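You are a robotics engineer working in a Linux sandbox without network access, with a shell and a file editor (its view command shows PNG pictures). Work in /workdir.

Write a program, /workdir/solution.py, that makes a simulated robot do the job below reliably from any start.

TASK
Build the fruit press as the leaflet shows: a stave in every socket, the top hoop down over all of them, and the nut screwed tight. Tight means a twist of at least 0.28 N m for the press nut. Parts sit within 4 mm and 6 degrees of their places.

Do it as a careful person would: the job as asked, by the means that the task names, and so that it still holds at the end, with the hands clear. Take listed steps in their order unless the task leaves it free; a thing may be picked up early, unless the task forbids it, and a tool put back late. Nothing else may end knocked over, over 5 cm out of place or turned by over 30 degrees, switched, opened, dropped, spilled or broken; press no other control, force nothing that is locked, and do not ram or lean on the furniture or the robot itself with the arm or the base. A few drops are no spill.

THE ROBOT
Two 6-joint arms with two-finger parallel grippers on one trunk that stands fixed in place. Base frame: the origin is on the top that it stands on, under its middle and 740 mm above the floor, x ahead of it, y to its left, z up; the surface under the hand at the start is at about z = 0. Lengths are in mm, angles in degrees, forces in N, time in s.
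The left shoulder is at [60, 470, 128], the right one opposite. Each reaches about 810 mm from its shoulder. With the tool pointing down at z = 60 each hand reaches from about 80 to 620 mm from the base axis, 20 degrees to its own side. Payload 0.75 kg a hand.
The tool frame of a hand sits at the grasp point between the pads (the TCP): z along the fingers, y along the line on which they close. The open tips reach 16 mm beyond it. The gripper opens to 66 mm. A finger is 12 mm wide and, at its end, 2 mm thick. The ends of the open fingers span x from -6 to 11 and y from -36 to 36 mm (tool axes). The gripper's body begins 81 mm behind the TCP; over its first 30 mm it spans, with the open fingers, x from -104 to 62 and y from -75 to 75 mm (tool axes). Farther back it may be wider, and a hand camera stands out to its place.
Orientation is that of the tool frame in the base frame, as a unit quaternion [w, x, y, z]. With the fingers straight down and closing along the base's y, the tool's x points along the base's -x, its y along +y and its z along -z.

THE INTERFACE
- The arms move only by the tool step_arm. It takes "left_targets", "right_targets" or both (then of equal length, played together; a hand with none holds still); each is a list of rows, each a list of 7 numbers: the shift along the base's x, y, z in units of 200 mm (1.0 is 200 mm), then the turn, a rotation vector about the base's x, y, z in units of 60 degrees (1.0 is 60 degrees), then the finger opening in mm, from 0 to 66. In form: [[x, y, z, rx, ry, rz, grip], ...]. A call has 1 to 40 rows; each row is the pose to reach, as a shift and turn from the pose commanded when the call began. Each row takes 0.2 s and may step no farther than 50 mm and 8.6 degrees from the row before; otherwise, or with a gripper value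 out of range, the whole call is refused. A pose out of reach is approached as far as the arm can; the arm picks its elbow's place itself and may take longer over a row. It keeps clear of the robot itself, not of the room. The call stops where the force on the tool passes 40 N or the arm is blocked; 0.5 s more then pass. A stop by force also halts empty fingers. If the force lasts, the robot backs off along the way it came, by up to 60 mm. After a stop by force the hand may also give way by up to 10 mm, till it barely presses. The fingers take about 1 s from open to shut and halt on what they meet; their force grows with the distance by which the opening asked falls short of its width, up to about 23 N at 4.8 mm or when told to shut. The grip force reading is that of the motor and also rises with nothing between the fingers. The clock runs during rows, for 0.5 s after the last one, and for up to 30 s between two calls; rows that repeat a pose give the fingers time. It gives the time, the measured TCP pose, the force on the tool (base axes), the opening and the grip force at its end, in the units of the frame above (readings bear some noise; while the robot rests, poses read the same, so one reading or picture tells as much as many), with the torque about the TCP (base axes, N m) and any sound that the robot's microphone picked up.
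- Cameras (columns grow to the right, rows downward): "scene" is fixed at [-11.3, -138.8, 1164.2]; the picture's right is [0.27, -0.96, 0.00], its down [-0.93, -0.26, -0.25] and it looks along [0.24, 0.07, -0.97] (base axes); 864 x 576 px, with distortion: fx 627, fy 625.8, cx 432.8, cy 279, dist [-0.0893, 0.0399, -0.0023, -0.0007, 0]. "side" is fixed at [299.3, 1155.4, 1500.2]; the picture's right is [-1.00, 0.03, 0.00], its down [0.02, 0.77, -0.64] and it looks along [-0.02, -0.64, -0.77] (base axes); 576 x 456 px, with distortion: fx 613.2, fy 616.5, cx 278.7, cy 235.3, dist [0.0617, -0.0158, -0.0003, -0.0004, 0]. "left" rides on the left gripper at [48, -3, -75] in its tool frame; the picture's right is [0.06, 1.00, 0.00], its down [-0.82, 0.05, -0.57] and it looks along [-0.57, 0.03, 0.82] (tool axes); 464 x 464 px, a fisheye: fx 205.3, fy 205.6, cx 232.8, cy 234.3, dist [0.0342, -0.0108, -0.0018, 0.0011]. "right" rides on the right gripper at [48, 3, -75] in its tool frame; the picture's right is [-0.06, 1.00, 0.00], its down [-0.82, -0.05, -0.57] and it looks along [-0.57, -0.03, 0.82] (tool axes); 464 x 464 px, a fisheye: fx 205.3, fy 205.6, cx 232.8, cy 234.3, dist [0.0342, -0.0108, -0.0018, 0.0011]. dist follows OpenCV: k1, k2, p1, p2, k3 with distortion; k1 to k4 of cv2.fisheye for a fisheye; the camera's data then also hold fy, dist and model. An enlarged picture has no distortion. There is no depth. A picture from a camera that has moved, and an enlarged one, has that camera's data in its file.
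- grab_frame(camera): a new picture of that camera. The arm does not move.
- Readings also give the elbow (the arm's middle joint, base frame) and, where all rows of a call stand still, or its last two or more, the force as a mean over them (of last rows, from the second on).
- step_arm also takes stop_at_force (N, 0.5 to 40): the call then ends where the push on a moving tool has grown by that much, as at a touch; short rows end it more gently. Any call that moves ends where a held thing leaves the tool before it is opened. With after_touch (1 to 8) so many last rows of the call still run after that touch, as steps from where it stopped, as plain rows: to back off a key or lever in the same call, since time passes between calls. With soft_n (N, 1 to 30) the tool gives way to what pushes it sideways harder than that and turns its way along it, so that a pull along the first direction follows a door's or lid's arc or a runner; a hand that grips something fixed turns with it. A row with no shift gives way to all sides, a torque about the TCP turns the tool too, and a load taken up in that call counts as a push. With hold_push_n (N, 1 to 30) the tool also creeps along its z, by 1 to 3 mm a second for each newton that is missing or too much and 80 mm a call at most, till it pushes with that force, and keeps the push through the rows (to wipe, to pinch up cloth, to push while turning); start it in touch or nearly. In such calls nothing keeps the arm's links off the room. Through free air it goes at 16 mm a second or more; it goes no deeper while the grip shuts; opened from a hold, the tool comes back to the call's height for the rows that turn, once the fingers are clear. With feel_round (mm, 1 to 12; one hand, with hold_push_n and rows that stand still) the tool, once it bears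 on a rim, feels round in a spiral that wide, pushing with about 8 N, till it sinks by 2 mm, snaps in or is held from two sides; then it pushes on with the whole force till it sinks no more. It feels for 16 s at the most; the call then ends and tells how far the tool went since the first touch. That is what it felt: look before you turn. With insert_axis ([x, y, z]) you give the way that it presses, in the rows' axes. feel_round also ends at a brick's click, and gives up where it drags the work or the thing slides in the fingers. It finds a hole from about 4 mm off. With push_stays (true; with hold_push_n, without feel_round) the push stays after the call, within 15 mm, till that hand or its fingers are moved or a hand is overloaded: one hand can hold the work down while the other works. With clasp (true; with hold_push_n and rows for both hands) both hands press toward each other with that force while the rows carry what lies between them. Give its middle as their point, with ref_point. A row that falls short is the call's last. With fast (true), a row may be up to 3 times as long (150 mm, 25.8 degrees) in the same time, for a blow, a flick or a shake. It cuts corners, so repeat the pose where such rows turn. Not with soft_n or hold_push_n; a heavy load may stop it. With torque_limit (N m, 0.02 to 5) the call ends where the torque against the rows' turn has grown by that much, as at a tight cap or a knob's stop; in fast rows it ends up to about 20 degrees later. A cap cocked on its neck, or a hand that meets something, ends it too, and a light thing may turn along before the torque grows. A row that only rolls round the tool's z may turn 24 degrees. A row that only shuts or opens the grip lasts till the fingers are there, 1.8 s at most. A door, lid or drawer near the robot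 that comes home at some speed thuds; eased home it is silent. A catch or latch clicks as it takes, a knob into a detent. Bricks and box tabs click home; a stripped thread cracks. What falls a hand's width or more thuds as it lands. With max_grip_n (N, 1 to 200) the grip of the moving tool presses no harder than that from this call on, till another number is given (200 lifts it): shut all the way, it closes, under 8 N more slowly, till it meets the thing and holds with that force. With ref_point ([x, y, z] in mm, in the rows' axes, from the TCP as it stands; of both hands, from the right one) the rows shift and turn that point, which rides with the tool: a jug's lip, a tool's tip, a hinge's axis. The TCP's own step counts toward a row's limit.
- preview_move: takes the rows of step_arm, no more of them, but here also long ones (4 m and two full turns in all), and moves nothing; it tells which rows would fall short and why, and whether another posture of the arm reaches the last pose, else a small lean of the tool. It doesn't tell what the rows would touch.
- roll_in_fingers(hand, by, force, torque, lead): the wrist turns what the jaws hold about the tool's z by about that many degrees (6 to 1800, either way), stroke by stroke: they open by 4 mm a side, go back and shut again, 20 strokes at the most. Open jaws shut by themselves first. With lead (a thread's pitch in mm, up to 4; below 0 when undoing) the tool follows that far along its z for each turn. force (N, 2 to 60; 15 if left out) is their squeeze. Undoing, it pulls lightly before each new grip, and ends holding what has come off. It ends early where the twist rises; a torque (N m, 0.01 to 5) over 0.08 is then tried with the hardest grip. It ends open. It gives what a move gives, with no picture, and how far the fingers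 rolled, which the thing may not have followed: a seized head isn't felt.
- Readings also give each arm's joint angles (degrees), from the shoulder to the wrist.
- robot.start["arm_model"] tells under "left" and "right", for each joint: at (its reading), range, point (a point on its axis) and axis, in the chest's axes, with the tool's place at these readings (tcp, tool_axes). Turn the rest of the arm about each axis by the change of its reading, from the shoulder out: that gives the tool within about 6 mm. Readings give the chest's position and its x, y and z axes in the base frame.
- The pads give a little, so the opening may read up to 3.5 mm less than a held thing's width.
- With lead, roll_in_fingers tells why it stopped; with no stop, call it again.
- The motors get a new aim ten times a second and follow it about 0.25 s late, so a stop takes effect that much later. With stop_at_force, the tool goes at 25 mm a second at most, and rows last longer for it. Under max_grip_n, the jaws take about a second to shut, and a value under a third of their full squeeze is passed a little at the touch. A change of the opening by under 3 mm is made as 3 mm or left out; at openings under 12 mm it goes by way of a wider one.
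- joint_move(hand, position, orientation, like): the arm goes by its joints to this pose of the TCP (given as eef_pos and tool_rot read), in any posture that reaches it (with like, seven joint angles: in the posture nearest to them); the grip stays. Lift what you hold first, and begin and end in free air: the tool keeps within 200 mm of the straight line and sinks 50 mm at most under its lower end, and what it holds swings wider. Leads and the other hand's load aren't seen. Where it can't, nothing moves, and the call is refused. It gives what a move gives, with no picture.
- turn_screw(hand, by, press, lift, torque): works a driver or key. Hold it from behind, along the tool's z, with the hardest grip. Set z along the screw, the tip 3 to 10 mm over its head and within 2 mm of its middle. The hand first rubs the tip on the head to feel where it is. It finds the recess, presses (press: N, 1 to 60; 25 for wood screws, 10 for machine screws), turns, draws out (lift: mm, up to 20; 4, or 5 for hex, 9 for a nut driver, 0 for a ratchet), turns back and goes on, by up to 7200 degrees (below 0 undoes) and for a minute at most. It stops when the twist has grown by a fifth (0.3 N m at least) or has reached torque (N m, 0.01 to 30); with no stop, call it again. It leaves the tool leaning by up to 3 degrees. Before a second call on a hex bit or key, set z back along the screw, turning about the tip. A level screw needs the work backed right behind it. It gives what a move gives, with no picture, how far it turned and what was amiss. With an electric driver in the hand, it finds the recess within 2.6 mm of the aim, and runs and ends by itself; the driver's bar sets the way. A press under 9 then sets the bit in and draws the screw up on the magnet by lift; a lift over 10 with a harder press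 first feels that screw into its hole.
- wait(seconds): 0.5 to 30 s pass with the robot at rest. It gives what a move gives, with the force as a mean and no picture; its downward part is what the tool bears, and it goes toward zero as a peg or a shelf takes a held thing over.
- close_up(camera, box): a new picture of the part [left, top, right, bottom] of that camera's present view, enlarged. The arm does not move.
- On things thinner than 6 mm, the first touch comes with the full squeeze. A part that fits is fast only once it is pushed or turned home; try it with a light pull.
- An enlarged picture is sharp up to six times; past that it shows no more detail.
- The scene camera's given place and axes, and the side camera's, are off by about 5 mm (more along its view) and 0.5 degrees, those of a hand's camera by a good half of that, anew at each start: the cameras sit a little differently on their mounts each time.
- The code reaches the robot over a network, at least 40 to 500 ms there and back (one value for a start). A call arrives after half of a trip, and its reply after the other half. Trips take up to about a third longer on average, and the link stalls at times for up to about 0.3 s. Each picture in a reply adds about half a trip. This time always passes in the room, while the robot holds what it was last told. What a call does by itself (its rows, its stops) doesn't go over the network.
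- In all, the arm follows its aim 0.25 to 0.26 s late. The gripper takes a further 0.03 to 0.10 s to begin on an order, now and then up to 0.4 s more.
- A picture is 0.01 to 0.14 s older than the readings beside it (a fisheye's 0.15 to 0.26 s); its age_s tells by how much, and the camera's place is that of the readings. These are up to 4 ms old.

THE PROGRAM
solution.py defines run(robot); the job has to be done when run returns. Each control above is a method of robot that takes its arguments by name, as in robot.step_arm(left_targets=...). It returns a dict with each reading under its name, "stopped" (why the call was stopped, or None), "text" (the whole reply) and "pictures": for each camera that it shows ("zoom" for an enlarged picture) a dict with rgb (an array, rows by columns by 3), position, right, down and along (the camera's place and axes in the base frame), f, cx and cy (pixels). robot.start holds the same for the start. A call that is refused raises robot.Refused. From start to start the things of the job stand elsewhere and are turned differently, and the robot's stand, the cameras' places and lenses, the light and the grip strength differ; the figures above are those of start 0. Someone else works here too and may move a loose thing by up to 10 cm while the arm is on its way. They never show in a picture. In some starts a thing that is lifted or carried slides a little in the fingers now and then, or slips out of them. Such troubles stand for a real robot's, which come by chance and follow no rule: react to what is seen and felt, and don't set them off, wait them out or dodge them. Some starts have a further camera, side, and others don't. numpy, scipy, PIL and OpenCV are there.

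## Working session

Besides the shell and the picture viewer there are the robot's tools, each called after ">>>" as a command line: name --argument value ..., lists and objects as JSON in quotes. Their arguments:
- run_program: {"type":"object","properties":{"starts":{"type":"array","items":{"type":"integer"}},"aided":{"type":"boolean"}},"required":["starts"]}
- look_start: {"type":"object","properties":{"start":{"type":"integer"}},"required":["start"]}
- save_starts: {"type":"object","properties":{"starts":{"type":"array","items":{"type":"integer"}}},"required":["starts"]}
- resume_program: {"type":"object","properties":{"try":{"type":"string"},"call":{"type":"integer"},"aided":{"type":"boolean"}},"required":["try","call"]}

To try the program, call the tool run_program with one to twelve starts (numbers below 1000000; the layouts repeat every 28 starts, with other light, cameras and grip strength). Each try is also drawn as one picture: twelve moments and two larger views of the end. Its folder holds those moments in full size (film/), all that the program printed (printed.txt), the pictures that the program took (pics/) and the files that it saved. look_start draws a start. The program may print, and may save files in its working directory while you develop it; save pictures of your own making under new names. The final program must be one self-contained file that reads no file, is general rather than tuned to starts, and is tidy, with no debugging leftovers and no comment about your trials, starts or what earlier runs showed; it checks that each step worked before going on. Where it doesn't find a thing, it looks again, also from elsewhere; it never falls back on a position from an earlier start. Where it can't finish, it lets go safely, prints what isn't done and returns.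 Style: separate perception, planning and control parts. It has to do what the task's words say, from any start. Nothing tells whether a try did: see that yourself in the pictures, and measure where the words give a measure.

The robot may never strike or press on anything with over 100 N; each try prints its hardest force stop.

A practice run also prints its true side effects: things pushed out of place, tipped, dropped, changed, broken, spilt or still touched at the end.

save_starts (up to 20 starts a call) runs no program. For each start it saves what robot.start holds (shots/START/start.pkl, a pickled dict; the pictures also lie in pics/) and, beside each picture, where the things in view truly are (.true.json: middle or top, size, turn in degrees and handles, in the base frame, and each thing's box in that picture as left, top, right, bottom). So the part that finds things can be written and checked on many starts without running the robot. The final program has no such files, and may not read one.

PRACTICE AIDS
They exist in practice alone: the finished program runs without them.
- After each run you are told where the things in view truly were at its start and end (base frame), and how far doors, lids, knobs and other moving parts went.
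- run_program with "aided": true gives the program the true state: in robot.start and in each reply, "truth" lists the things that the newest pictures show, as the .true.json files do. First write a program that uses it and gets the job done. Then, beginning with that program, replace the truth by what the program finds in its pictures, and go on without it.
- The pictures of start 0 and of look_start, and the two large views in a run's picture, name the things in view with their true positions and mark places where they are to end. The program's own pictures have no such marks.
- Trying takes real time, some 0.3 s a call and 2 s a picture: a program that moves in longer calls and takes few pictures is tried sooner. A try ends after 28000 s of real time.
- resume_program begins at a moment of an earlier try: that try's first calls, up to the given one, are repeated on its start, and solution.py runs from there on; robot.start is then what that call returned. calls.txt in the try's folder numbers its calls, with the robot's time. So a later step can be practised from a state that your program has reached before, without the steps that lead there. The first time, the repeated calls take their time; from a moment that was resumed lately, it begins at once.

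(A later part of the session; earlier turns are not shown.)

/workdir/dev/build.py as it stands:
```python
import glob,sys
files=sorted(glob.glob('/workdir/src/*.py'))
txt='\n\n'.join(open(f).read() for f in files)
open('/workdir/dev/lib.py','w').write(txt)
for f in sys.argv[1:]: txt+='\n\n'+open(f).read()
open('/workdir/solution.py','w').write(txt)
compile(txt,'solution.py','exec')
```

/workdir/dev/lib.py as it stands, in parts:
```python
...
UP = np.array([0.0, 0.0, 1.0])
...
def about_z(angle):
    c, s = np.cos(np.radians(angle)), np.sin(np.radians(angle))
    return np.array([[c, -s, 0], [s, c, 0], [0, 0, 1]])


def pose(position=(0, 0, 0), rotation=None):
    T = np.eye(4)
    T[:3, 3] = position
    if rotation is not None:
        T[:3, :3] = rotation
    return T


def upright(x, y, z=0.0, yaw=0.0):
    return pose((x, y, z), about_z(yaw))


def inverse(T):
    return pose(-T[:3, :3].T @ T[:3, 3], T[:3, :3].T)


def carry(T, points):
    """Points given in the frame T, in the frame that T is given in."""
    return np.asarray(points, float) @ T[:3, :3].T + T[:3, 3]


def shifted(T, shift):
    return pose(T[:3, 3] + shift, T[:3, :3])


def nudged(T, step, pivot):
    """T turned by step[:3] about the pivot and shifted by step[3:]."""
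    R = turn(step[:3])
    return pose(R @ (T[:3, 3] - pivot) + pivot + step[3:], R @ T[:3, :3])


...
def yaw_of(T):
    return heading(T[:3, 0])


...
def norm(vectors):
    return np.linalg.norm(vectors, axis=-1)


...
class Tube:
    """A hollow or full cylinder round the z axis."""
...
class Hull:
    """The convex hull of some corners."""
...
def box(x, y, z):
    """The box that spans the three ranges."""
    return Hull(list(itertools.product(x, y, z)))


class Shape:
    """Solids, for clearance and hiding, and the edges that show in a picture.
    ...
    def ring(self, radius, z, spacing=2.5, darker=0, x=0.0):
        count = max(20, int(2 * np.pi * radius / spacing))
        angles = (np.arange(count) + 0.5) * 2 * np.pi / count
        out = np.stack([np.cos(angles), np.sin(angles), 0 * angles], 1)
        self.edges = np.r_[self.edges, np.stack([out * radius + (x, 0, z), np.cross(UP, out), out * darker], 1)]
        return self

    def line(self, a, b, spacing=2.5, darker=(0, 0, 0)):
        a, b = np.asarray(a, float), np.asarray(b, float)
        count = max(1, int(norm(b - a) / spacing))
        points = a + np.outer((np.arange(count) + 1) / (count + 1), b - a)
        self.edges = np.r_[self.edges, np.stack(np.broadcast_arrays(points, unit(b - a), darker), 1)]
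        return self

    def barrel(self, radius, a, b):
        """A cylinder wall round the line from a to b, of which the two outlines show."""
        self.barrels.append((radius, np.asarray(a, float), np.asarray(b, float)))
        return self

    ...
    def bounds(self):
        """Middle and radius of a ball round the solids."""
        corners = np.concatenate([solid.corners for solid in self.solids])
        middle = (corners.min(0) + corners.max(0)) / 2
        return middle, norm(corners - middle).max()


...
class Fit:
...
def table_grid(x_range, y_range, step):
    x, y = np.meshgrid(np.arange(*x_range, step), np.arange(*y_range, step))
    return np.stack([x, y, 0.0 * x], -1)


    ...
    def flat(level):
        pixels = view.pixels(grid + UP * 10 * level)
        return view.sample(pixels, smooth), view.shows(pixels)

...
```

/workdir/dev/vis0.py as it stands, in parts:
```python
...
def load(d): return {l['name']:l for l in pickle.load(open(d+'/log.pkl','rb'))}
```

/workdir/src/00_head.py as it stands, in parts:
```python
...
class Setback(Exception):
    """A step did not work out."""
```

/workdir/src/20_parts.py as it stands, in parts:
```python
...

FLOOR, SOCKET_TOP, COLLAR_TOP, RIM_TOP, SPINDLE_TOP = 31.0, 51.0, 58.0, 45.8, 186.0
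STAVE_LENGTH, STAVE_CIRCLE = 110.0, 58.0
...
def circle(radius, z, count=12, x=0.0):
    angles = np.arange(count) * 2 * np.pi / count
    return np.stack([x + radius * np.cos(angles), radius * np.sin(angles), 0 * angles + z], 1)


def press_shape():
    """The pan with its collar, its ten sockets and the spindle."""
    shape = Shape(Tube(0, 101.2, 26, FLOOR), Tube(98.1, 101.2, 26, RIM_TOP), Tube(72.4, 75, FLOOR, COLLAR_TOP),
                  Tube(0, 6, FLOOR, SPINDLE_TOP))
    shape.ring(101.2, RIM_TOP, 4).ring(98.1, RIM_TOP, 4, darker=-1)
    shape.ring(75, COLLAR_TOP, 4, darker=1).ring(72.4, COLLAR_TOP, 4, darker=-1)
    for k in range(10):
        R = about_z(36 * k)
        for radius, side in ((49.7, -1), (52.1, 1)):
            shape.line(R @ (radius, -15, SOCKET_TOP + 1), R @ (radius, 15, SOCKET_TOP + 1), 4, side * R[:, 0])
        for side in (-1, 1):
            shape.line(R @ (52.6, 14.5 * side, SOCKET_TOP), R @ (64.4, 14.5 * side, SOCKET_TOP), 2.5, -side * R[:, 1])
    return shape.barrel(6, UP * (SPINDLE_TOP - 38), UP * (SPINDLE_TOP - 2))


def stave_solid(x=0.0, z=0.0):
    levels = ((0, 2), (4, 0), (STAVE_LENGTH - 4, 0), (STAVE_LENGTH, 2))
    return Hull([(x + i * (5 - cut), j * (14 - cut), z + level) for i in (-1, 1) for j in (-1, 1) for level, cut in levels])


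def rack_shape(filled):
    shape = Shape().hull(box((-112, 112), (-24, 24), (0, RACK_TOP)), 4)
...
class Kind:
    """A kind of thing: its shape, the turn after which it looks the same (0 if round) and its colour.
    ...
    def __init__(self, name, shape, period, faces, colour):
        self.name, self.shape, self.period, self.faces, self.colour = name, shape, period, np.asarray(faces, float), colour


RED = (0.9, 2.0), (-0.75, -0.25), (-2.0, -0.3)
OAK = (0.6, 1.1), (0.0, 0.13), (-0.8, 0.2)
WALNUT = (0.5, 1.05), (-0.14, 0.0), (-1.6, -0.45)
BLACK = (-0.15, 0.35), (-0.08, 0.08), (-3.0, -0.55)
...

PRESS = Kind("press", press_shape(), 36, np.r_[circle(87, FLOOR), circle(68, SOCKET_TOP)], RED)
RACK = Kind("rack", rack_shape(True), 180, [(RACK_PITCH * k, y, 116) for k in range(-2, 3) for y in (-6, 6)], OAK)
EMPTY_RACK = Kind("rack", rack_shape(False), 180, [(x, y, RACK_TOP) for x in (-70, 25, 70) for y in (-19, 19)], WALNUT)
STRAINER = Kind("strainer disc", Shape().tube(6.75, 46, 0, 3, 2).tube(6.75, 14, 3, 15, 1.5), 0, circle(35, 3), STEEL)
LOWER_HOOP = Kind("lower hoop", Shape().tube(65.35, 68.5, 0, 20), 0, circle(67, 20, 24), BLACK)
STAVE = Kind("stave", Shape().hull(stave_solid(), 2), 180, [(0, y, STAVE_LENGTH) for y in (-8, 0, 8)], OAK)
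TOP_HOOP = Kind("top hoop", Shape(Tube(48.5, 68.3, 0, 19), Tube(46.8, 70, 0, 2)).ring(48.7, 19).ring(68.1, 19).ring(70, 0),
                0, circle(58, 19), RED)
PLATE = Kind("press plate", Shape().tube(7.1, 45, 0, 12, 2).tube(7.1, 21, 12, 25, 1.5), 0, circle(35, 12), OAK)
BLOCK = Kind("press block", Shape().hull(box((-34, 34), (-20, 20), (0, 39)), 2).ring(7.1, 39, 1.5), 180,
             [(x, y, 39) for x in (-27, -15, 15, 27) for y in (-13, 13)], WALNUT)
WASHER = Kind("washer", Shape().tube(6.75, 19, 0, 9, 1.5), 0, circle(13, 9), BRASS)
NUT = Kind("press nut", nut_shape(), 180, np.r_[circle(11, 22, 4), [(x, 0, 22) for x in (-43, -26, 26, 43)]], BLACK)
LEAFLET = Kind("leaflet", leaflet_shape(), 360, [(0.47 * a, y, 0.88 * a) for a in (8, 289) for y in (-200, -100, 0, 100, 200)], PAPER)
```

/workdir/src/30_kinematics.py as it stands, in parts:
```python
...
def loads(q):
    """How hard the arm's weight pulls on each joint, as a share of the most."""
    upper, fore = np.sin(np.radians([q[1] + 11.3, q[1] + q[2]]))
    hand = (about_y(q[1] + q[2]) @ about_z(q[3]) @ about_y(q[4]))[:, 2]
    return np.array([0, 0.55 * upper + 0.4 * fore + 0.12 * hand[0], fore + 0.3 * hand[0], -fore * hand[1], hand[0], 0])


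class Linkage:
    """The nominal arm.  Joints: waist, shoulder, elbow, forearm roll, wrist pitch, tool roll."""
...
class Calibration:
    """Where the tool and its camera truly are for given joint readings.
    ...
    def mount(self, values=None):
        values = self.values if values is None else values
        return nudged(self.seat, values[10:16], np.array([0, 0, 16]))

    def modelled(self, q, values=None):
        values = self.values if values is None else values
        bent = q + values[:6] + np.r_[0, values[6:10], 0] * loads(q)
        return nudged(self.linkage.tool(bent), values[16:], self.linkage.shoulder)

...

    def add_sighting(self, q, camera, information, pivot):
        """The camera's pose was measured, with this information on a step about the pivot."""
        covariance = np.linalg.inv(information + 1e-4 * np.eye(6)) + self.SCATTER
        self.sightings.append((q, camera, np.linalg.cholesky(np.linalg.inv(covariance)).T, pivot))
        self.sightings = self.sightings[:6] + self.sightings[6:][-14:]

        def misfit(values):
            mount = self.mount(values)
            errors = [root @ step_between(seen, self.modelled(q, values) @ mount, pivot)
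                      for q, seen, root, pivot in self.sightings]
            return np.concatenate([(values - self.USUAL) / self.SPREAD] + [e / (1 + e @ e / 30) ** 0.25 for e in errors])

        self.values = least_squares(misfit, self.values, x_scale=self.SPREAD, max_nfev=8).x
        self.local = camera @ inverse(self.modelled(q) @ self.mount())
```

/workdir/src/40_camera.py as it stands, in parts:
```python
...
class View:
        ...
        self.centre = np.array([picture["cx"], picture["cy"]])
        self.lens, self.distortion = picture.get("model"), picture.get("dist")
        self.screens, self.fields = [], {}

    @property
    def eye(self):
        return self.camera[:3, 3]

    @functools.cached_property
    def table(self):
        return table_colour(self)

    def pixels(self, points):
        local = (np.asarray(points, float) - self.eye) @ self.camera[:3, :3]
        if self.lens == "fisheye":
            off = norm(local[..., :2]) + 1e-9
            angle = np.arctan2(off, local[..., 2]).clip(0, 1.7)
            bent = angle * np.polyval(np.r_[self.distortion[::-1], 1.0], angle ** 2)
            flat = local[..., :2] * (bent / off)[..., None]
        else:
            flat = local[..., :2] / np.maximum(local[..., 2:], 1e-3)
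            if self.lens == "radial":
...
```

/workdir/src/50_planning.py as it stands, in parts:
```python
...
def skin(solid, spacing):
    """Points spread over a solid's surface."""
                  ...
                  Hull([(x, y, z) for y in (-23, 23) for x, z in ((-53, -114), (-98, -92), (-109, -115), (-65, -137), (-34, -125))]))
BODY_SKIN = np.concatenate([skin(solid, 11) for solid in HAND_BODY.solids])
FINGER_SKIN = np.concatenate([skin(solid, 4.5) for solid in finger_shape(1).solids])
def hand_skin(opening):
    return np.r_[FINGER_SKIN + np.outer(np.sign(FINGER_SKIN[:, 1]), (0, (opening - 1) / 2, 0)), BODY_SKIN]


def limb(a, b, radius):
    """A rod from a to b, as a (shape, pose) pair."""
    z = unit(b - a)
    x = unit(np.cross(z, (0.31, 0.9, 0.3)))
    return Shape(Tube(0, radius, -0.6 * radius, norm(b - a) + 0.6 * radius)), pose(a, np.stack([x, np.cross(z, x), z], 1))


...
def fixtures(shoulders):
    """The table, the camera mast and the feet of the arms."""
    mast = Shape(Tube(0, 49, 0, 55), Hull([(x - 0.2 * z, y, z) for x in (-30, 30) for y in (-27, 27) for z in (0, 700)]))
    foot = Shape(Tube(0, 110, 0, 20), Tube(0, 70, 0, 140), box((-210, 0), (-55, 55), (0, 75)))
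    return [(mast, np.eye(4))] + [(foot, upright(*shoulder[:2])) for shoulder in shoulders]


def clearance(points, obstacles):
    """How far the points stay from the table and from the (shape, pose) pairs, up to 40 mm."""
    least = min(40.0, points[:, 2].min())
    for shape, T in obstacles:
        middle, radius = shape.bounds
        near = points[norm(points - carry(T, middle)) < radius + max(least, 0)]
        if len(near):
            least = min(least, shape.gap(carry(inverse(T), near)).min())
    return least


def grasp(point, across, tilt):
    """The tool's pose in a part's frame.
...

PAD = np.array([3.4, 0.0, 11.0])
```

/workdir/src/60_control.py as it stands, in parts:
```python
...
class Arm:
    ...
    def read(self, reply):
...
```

View /workdir/v/a.png

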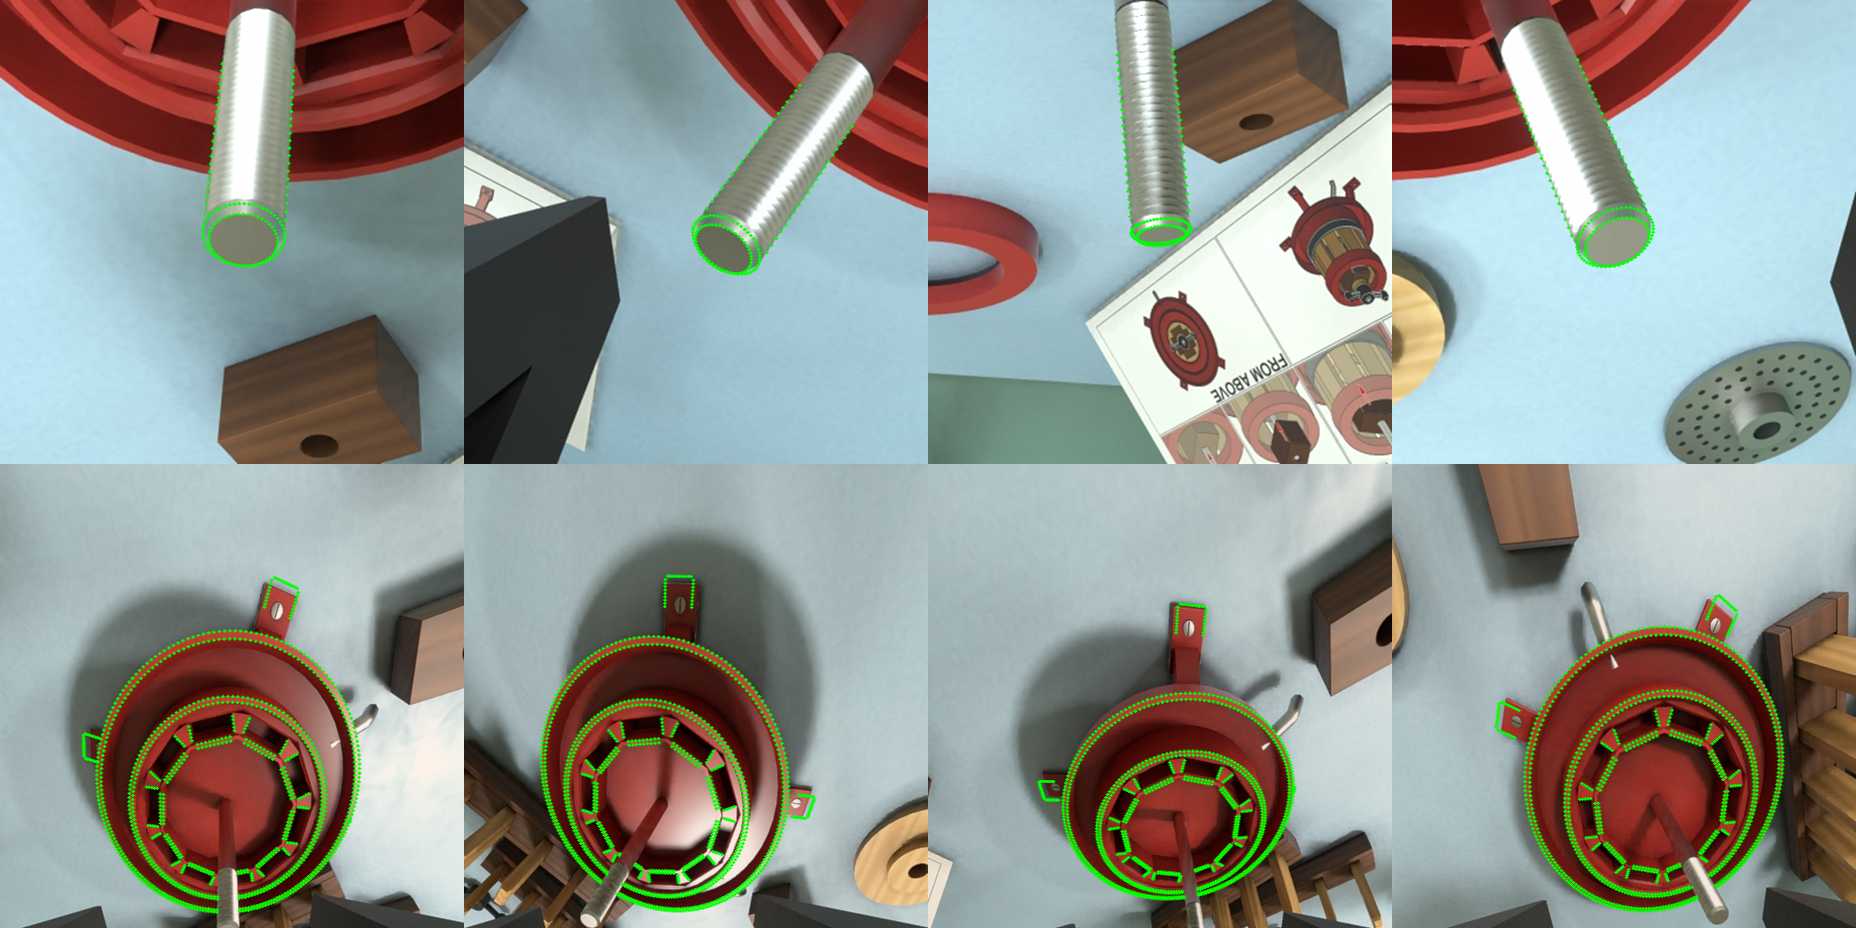

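```bash
cd /workdir; python3 - <<'E'
p='/workdir/src/20_parts.py'; s=open(p).read()
s=s.replace("31.0, 51.0, 58.0, 45.8, 186.0","34.0, 54.0, 61.1, 48.8, 187.0")
a=s.index('def press_shape'); b=s.index('def stave_solid')
s=s[:a]+'''def press_shape():
    """The pan with its feet and spout, its collar, its ten sockets and the spindle."""
    shape = Shape(Tube(0, 101.2, 29, FLOOR), Tube(98, 101.2, 29, RIM_TOP), Tube(72.3, 75, FLOOR, COLLAR_TOP),
                  Tube(0, 6, FLOOR, SPINDLE_TOP - 1), box((-126, -100), (-4, 4), (10, 34)))
    shape.ring(101.2, RIM_TOP, 4).ring(98, RIM_TOP, 4, darker=-1)
    shape.ring(75, COLLAR_TOP, 4, darker=1).ring(72.3, COLLAR_TOP, 4, darker=-1)
    for k in range(10):
        R = about_z(36 * k)
        for radius, side in ((49.7, -1), (52.1, 1)):
            shape.line(R @ (radius, -15, SOCKET_TOP + 1.1), R @ (radius, 15, SOCKET_TOP + 1.1), 4, side * R[:, 0])
        for side in (-1, 1):
            shape.line(R @ (52.6, 14.5 * side, SOCKET_TOP), R @ (64.4, 14.5 * side, SOCKET_TOP), 2.5, -side * R[:, 1])
    for k in range(4):
        foot = np.array([(106, -9, 4), (122, -9, 4), (122, 9, 4), (106, 9, 4)]) @ about_z(45 + 90 * k).T
        shape.solids.append(Hull(np.r_[foot, foot * (1, 1, 0)]))
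        for a, b in zip(foot, foot[1:]):
            shape.line(a, b, 3)
    return shape.ring(5, SPINDLE_TOP, 1).barrel(6, UP * (SPINDLE_TOP - 45), UP * (SPINDLE_TOP - 3))


'''+s[b:]
s=s.replace('PRESS = Kind("press", press_shape(), 36,','PRESS = Kind("press", press_shape(), 180,')
s=s.replace('''        self.name, self.shape, self.period, self.faces, self.colour = name, shape, period, np.asarray(faces, float), colour
''','''        self.name, self.shape, self.period, self.faces, self.colour = name, shape, period, np.asarray(faces, float), colour

    def spread(self, lean, yaw, side, height):
        """How far off a pose may be; a round thing's yaw is left alone."""
        return lean, lean, yaw if self.period else 0.01, side, side, height
''')
open(p,'w').write(s)

p='/workdir/src/30_kinematics.py'; s=open(p).read()
a=s.index('    def modelled'); b=s.index('    def add_sighting')
s=s[:a]+'''    def stand(self, values):
        return nudged(np.eye(4), values[16:], self.linkage.shoulder)

    @staticmethod
    def bend(q, values):
        return values[:6] + np.r_[0, values[6:10], 0] * loads(q)

    def modelled(self, q, values):
        return self.stand(values) @ self.linkage.tool(q + self.bend(q, values))

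    def tool(self, q):
        return self.local @ self.modelled(q, self.values)

    def joints(self, T):
        """The readings at which the tool is truly at T; None beyond its reach."""
        bent = self.linkage.joints(inverse(self.local @ self.stand(self.values)) @ T)
        return None if bent is None else bent - self.bend(bent - self.bend(bent, self.values), self.values)

'''+s[b:]
s=s.replace("inverse(self.modelled(q) @ self.mount())","inverse(self.modelled(q, self.values) @ self.mount())")
open(p,'w').write(s)

p='/workdir/src/50_planning.py'; s=open(p).read()
s=s.replace('''    """How far the points stay from the table and from the (shape, pose) pairs, up to 40 mm."""
    least = min(40.0, points[:, 2].min())''','''    """How far the points stay from the (shape, pose) pairs, up to 40 mm.  They may come right down to the table."""
    least = min(40.0, points[:, 2].min() + 8)''')
s=s.replace('''

PAD = np.array([3.4, 0.0, 11.0])
''','')
s=s.replace('''BODY_SKIN =''','''PAD = np.array([3.4, 0.0, 11.0])
BODY_SKIN =''')
s=s.replace('''def limb(''','''@functools.cache
def part_skin(kind):
    return np.concatenate([skin(solid, 8) for solid in kind.shape.solids])


def limb(''')
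open(p,'w').write(s)
E
cat > src/52_moves.py <<'E'
class Hold:
    """How a kind of part is taken: its width there, the opening to come with, and the grasps with a cost each."""

    def __init__(self, point, width, gape, sides, tilts):
        self.width, self.gape, self.release = width, gape, width + 8
        self.grasps = [(abs(tilt - 5) / (12 if tilt >= 0 else 8), grasp(point, across, tilt)) for across in sides for tilt in tilts]


HOLDS = {
    STRAINER: Hold((0, 0, 10.5), 28, 56, [90], (0, 10, 20, 30)),
    LOWER_HOOP: Hold((67, 0, 14), 3.2, 28, [0, 180], (0, 10, 20, 30, 40)),
    STAVE: Hold((0, 0, STAVE_LENGTH - 11), 10, 26, [0], (-20, -10, 0, 10, 20, 30, 40)),
    TOP_HOOP: Hold((58.4, 0, 10), 20, 46, [0, 180], (0, 10, 20, 30, 40)),
    PLATE: Hold((0, 0, 20), 42, 66, [90], (0, 10, 20, 30)),
    BLOCK: Hold((0, 0, 31), 40, 66, [90], (-20, -10, 0, 10, 20, 30, 40)),
    WASHER: Hold((0, 0, 6.5), 38, 62, [90], (0, 10, 20, 30)),
    NUT: Hold((0, 0, 13), 32, 60, [90], (-10, 0, 10, 20, 30)),
}


class Thing:
    def __init__(self, kind, T):
        self.kind, self.pose, self.seat, self.rack = kind, T, None, None


class Seat:
    """A place for a part.  From the height entry on, its way down is guided."""

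    def __init__(self, kind, T, entry):
        self.kind, self.pose, self.entry = kind, T, entry

    @property
    def on_spindle(self):
        return self.entry == SPINDLE_TOP


def leaflet_steps(press):
    """The seats, step by step."""
    def seat(kind, z, entry=SPINDLE_TOP, yaw=0.0, radius=0.0):
        return Seat(kind, press @ upright(0, 0, z, yaw) @ upright(radius, 0), entry)

    staves = [seat(STAVE, FLOOR, SOCKET_TOP + 1, 36 * k, STAVE_CIRCLE) for k in range(-2, 8)]
    return [[seat(STRAINER, 40)], [seat(LOWER_HOOP, SOCKET_TOP, COLLAR_TOP)], staves[:5], staves[5:],
            [seat(TOP_HOOP, 133, FLOOR + STAVE_LENGTH)], [seat(PLATE, 55)], [seat(BLOCK, 80, yaw=90)], [seat(BLOCK, 119)],
            [seat(WASHER, 158)], [seat(NUT, 167)]]


class World:
    """What is known of the things on the table."""

    def __init__(self, press, things, arms):
        self.press, self.things, self.arms = press, things, arms
        self.fixed = fixtures([arm.linkage.shoulder for arm in arms]) + [(PRESS.shape, press)]
        self.steps = leaflet_steps(press)

    def standing(self, *without):
        return [(thing.kind.shape, thing.pose) for thing in self.things if thing not in without and thing.pose is not None]

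    def obstacles(self, *without):
        return self.fixed + self.standing(*without)

    def occupant(self, seat):
        return next((thing for thing in self.things if thing.seat is seat), None)


class Stance:
    """One way to have a part in the hand at some place: its pose, turned as suits the arm, and how far short the hand stops."""

    def __init__(self, cost=np.inf, T=None, drop=0.0):
        self.cost, self.pose, self.drop = cost, T, drop


def strain(arm, T):
    """How awkward a tool pose is for the arm."""
    q = arm.calibration.joints(T)
    room = arm.linkage.room(q)
    return np.inf if room < 3 else 20 / room + (q[3] / 50) ** 2 + (q[5] / 100) ** 2


def best_stance(arm, kind, T, G, rise, opening, obstacles, drops=(0,)):
    """The easiest stance with the grasp G at the pose T, from which the hand can go straight up by rise."""
    turned = [T @ upright(0, 0, 0, yaw) for yaw in np.arange(0, 360, kind.period or 15)]
    strains = [max(strain(arm, U @ G), strain(arm, shifted(U @ G, UP * rise))) for U in turned]
    points, best = hand_skin(opening), Stance()
    for i in np.argsort(strains):
        for drop in drops:
            if strains[i] + drop / 25 >= best.cost:
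                break
            gap = clearance(carry(shifted(turned[i] @ G, UP * drop), points), obstacles)
            cost = strains[i] + drop / 25 + max(0, 7 - gap) ** 2 / 8
            if gap > 1.5 and cost < best.cost:
                best = Stance(cost, turned[i], drop)
    return best


def takings(world, kind, T, without):
    """For each arm and grasp, the stance in which to take a part from the pose T."""
    obstacles, hold = world.obstacles(*without), HOLDS[kind]
    return [best_stance(arm, kind, T, G, 35, hold.gape, obstacles) for arm in world.arms for _, G in hold.grasps]


def leavings(world, seat, without):
    """For each arm and grasp, the stance in which to leave a part at a seat."""
    obstacles, hold = world.obstacles(*without), HOLDS[seat.kind]
    rise = max(35, seat.entry + 10 - seat.pose[2, 3])
    drops = range(0, 70, 6) if seat.on_spindle else (0,)
    return [best_stance(arm, seat.kind, seat.pose, G, rise, hold.release, obstacles, drops)
            for arm in world.arms for _, G in hold.grasps]


class Move:
    """The cheapest way to carry a thing to a seat with one arm and one grasp."""

    def __init__(self, world, thing, seat, takes, leaves):
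        options = list(itertools.product(world.arms, HOLDS[seat.kind].grasps))
        costs = [cost + take.cost + leave.cost for (_, (cost, _)), take, leave in zip(options, takes, leaves)]
        i = int(np.argmin(costs))
        self.thing, self.seat, self.cost, self.take, self.leave = thing, seat, costs[i], takes[i], leaves[i]
        self.arm, (_, self.grasp) = options[i]


def way_stations(world, thing, takes, leaves):
    """Free places where a part can be set down to be taken anew, the handiest first."""
    if thing.kind is STAVE:
        return [seat for step in world.steps for seat in step if seat.kind is STAVE and not world.occupant(seat)]
    first, second = [world.arms[int(np.argmin([stance.cost for stance in stances])) * 2 // len(stances)].linkage.shoulder[:2]
                     for stances in (takes, leaves)]
    spots = table_grid((110, 600), (-480, 481), 30).reshape(-1, 3)
    spots = spots[np.argsort(np.abs(norm(spots[:, :2] - first) - 380) ** 3 + np.abs(norm(spots[:, :2] - second) - 380) ** 3)]
    radius, obstacles = thing.kind.shape.bounds[1], world.obstacles(thing)
    free = (spot for spot in spots if clearance(spot + np.r_[circle(radius, 20, 24), circle(radius / 2, 20)], obstacles) > 22)
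    return [Seat(thing.kind, upright(*spot[:2], 0, yaw), 0.0) for spot in itertools.islice(free, 0, 12, 2)
            for yaw in ((0, 45, 90, 135) if thing.kind.period else (0,))]


def next_move(world, seat):
    """The move that brings a part to the seat, or else the first of two."""
    loose = [thing for thing in world.things if thing.kind is seat.kind and not thing.seat and thing.pose is not None]
    takes = {thing: takings(world, seat.kind, thing.pose, [thing]) for thing in loose}
    leaves = leavings(world, seat, loose)
    best = min((Move(world, thing, seat, takes[thing], leaves) for thing in loose), key=lambda move: move.cost)
    least = best.cost
    if least > RELAY_COST:
        thing = min(loose, key=lambda thing: min(stance.cost for stance in takes[thing]))
        for station in way_stations(world, thing, takes[thing], leaves):
            first = Move(world, thing, station, takes[thing], leavings(world, station, [thing]))
            second = Move(world, thing, seat, takings(world, seat.kind, station.pose, [thing]), leaves)
            if first.cost + second.cost + RELAY_COST / 2 < least:
                best, least = first, first.cost + second.cost + RELAY_COST / 2
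    if np.isinf(least):
        raise Setback(f"no arm can bring the {seat.kind.name} to its place")
    return best


RELAY_COST = 10.0
E
cat > dev/tplan.py <<'E'
from fitgeo import *; import pickle,json,glob,time
OUT={**pickle.load(open('/tmp/find_0.pkl','rb'))[2],**pickle.load(open('/tmp/find_14.pkl','rb'))[2]}
class FA:
    def __init__(s,hand,y): s.hand=hand; s.linkage=Linkage([60,y,128]); s.calibration=Calibration(s.linkage,np.eye(4))
def mkworld(s):
    tr=json.load(open(glob.glob('/workdir/shots/%d/pics/*scene*.true.json'%s)[0]))['things']; flat=lambda T:upright(*T[:2,3],0,yaw_of(T))
    K={'oak stave':STAVE,'press block':BLOCK}; th=[Thing(K[t['name']],upright(*t['centre'][:2],6*(t['name']=='oak stave'),t['yaw'])) for t in tr if t['name'] in K]
    st=[t for t in th if t.kind is STAVE]
    for g in(st[:5],st[5:]):
        if len(g)==5: th.append(Thing(EMPTY_RACK,flat(g[2].pose)))
    for k in(LEAFLET,STRAINER,LOWER_HOOP,TOP_HOOP,PLATE,WASHER,NUT):
        if OUT[s,k.name]: th.append(Thing(k,flat(OUT[s,k.name][0][1])))
    return World(upright(*OUT[s,'press'][0][1][:2,3]),th,[FA('left',470),FA('right',-470)])
def tilt(G): return round(np.degrees(np.arctan2(-G[2,0],-G[2,2]))*-1)
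if __name__=='__main__':
  for s in map(int,sys.argv[1:]):
    w=mkworld(s); line='%2d'%s; t0=time.time()
    for step in w.steps:
        for seat in sorted(step,key=lambda seat:-norm(seat.pose[:3,3]-w.arms[0].linkage.shoulder)):
            line+=' |'+seat.kind.name.split()[-1][:3]
            for k in range(3):
                try: m=next_move(w,seat)
                except (Setback,ValueError) as e: line+=' FAIL'; break
                line+=' %s%d:%.0f'%(m.arm.hand[0].upper(),tilt(m.grasp),m.cost)+('d%d'%m.leave.drop if m.leave.drop else ''); m.thing.pose=m.seat.pose
                if m.seat is seat: m.thing.seat=seat; break
    print(line,'%.0fs'%(time.time()-t0))
E
python3 dev/build.py; cd dev; ls /tmp/find_*.pkl; export OMP_NUM_THREADS=1; (timeout 280 python3 tplan.py 0 1 2 3 4 5 > /tmp/p1 2>&1 & timeout 280 python3 tplan.py 6 7 8 9 10 11 >/tmp/p2 2>&1; wait); cat /tmp/p1 /tmp/p2
```

```text
/tmp/find_0.pkl
/tmp/find_14.pkl
 0 |dis R-20:6d42 |hoo FAIL |sta R-40:6 |sta L-30:6 |sta L-10:2 |sta L-10:2 |sta L0:2 |sta L-10:3 |sta L-10:2 |sta L0:2 |sta L0:2 |sta L0:2 |hoo R-10:2 |pla L-10:4d60 |blo L-10:4d24 |blo R-30:7 |was L-10:2d6 |nut L-10:3 16s
 1 |dis L-30:4d6 |hoo FAIL |sta R-10:3 |sta R-20:3 |sta L-10:2 |sta L-10:1 |sta L-10:1 |sta L-10:3 |sta L-10:2 |sta L0:2 |sta L0:2 |sta L0:2 |hoo R-10:2 |pla L-10:5d60 |blo R-20:5d30 |blo R-30:8 |was L-10:2d6 |nut L-10:3 12s
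 2 |dis R-10:4d54 |hoo FAIL |sta R-30:4 |sta R-30:5 |sta L-20:4 |sta L-10:2 |sta L-10:2 |sta L-30:5 |sta L-20:3 |sta L-10:2 |sta L-10:2 |sta L0:2 |hoo R0:2 |pla R-10:4d60 |blo R-10:4d24 |blo R-20:6 |was R-20:3d6 |nut FAIL 11s
 3 |dis R-10:4d54 |hoo FAIL |sta R-30:4 |sta R-20:4 |sta L-20:3 |sta L-10:2 |sta L-10:2 |sta R-30:5 |sta L-10:2 |sta L-10:2 |sta L0:2 |sta L0:2 |hoo R0:2 |pla R-10:4d60 |blo R-10:3d24 |blo R0:3 |was L-10:3d6 |nut L-20:7 13s
 4 |dis L-30:5d6 |hoo FAIL |sta R-40:6 |sta L-10:2 R-10:2 |sta L-20:4 |sta L-10:2 |sta L-10:2 |sta L-30:5 |sta L-10:3 |sta L-10:2 |sta L-10:2 |sta L-10:3 |hoo R-10:2 |pla R-10:5d60 |blo R-10:4d24 |blo R-20:5 |was R-10:3d6 |nut L-30:7 17s
 5 |dis R0:4d60 |hoo FAIL |sta R-10:1 |sta R-10:1 |sta R-10:2 |sta R-10:2 |sta R-10:2 |sta R-30:4 |sta R-30:5 |sta L-30:5 |sta R-30:5 |sta R-30:5 |hoo R0:2 |pla R0:4d54 |blo R0:3d18 |blo R0:3 |was R-20:3d6 |nut L-10:2 R0:2 17s
 6 |dis L-10:4d54 |hoo FAIL |sta L-10:3 |sta L-10:2 |sta L-10:2 |sta L-10:2 |sta L0:2 |sta L0:2 |sta L0:2 |sta L0:2 |sta L0:2 |sta L0:2 |hoo R-20:4 |pla L-20:6d66 |blo R-40:9d42 |blo FAIL |was L-10:1 |nut L0:3 18s
 7 |dis R-30:4d6 |hoo FAIL |sta R-10:2 |sta R-10:2 |sta L-20:3 |sta L-10:2 |sta L-10:2 |sta L-30:5 |sta L-20:3 |sta L-10:2 |sta L-10:2 |sta L0:2 |hoo R0:2 |pla R-10:4d60 |blo R-10:4d24 |blo R-10:4 |was L-20:3d6 |nut L0:2 R-10:3 13s
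 8 |dis R-10:4d54 |hoo FAIL |sta R-20:3 |sta R-20:3 |sta R-20:3 |sta L-20:3 |sta L-10:2 |sta R-30:5 |sta L-20:4 |sta L-20:3 |sta L-10:2 |sta L0:3 |hoo R0:2 |pla R0:4d54 |blo R0:3d18 |blo R0:3 |was L-20:5d6 |nut L-30:7 R-10:2 13s
 9 |dis R-10:4d54 |hoo FAIL |sta R-10:1 |sta R-10:1 |sta R-10:2 |sta R-10:2 |sta R-10:2 |sta R-30:6 |sta L-40:7 |sta L-30:6 |sta L-40:8 |sta FAIL |hoo R0:1 |pla R0:4d54 |blo R0:3d18 |blo R0:2 |was R-20:3d6 |nut L0:1 R-10:2 13s
10 |dis R-10:4d54 |hoo FAIL |sta R-30:4 |sta R-30:5 |sta L-30:5 |sta L-20:3 |sta L-10:3 |sta R-30:6 |sta L-30:4 |sta L-20:3 |sta L-30:6 |sta FAIL |hoo R0:2 |pla L-30:9d66 |blo R-10:3d24 |blo R0:2 |was R-10:2d6 |nut L0:2 R-10:2 18s
11 |dis L-30:4d6 |hoo FAIL |sta R-40:6 |sta L-10:2 R-10:2 |sta L-20:3 |sta L-10:2 |sta L-10:2 |sta L-30:5 |sta L-10:3 |sta L-10:2 |sta L-10:2 |sta L-10:2 |hoo R-10:2 |pla R-10:5d60 |blo R-20:4d30 |blo R-20:5 |was L-10:5d6 |nut R-20:4 13s
```

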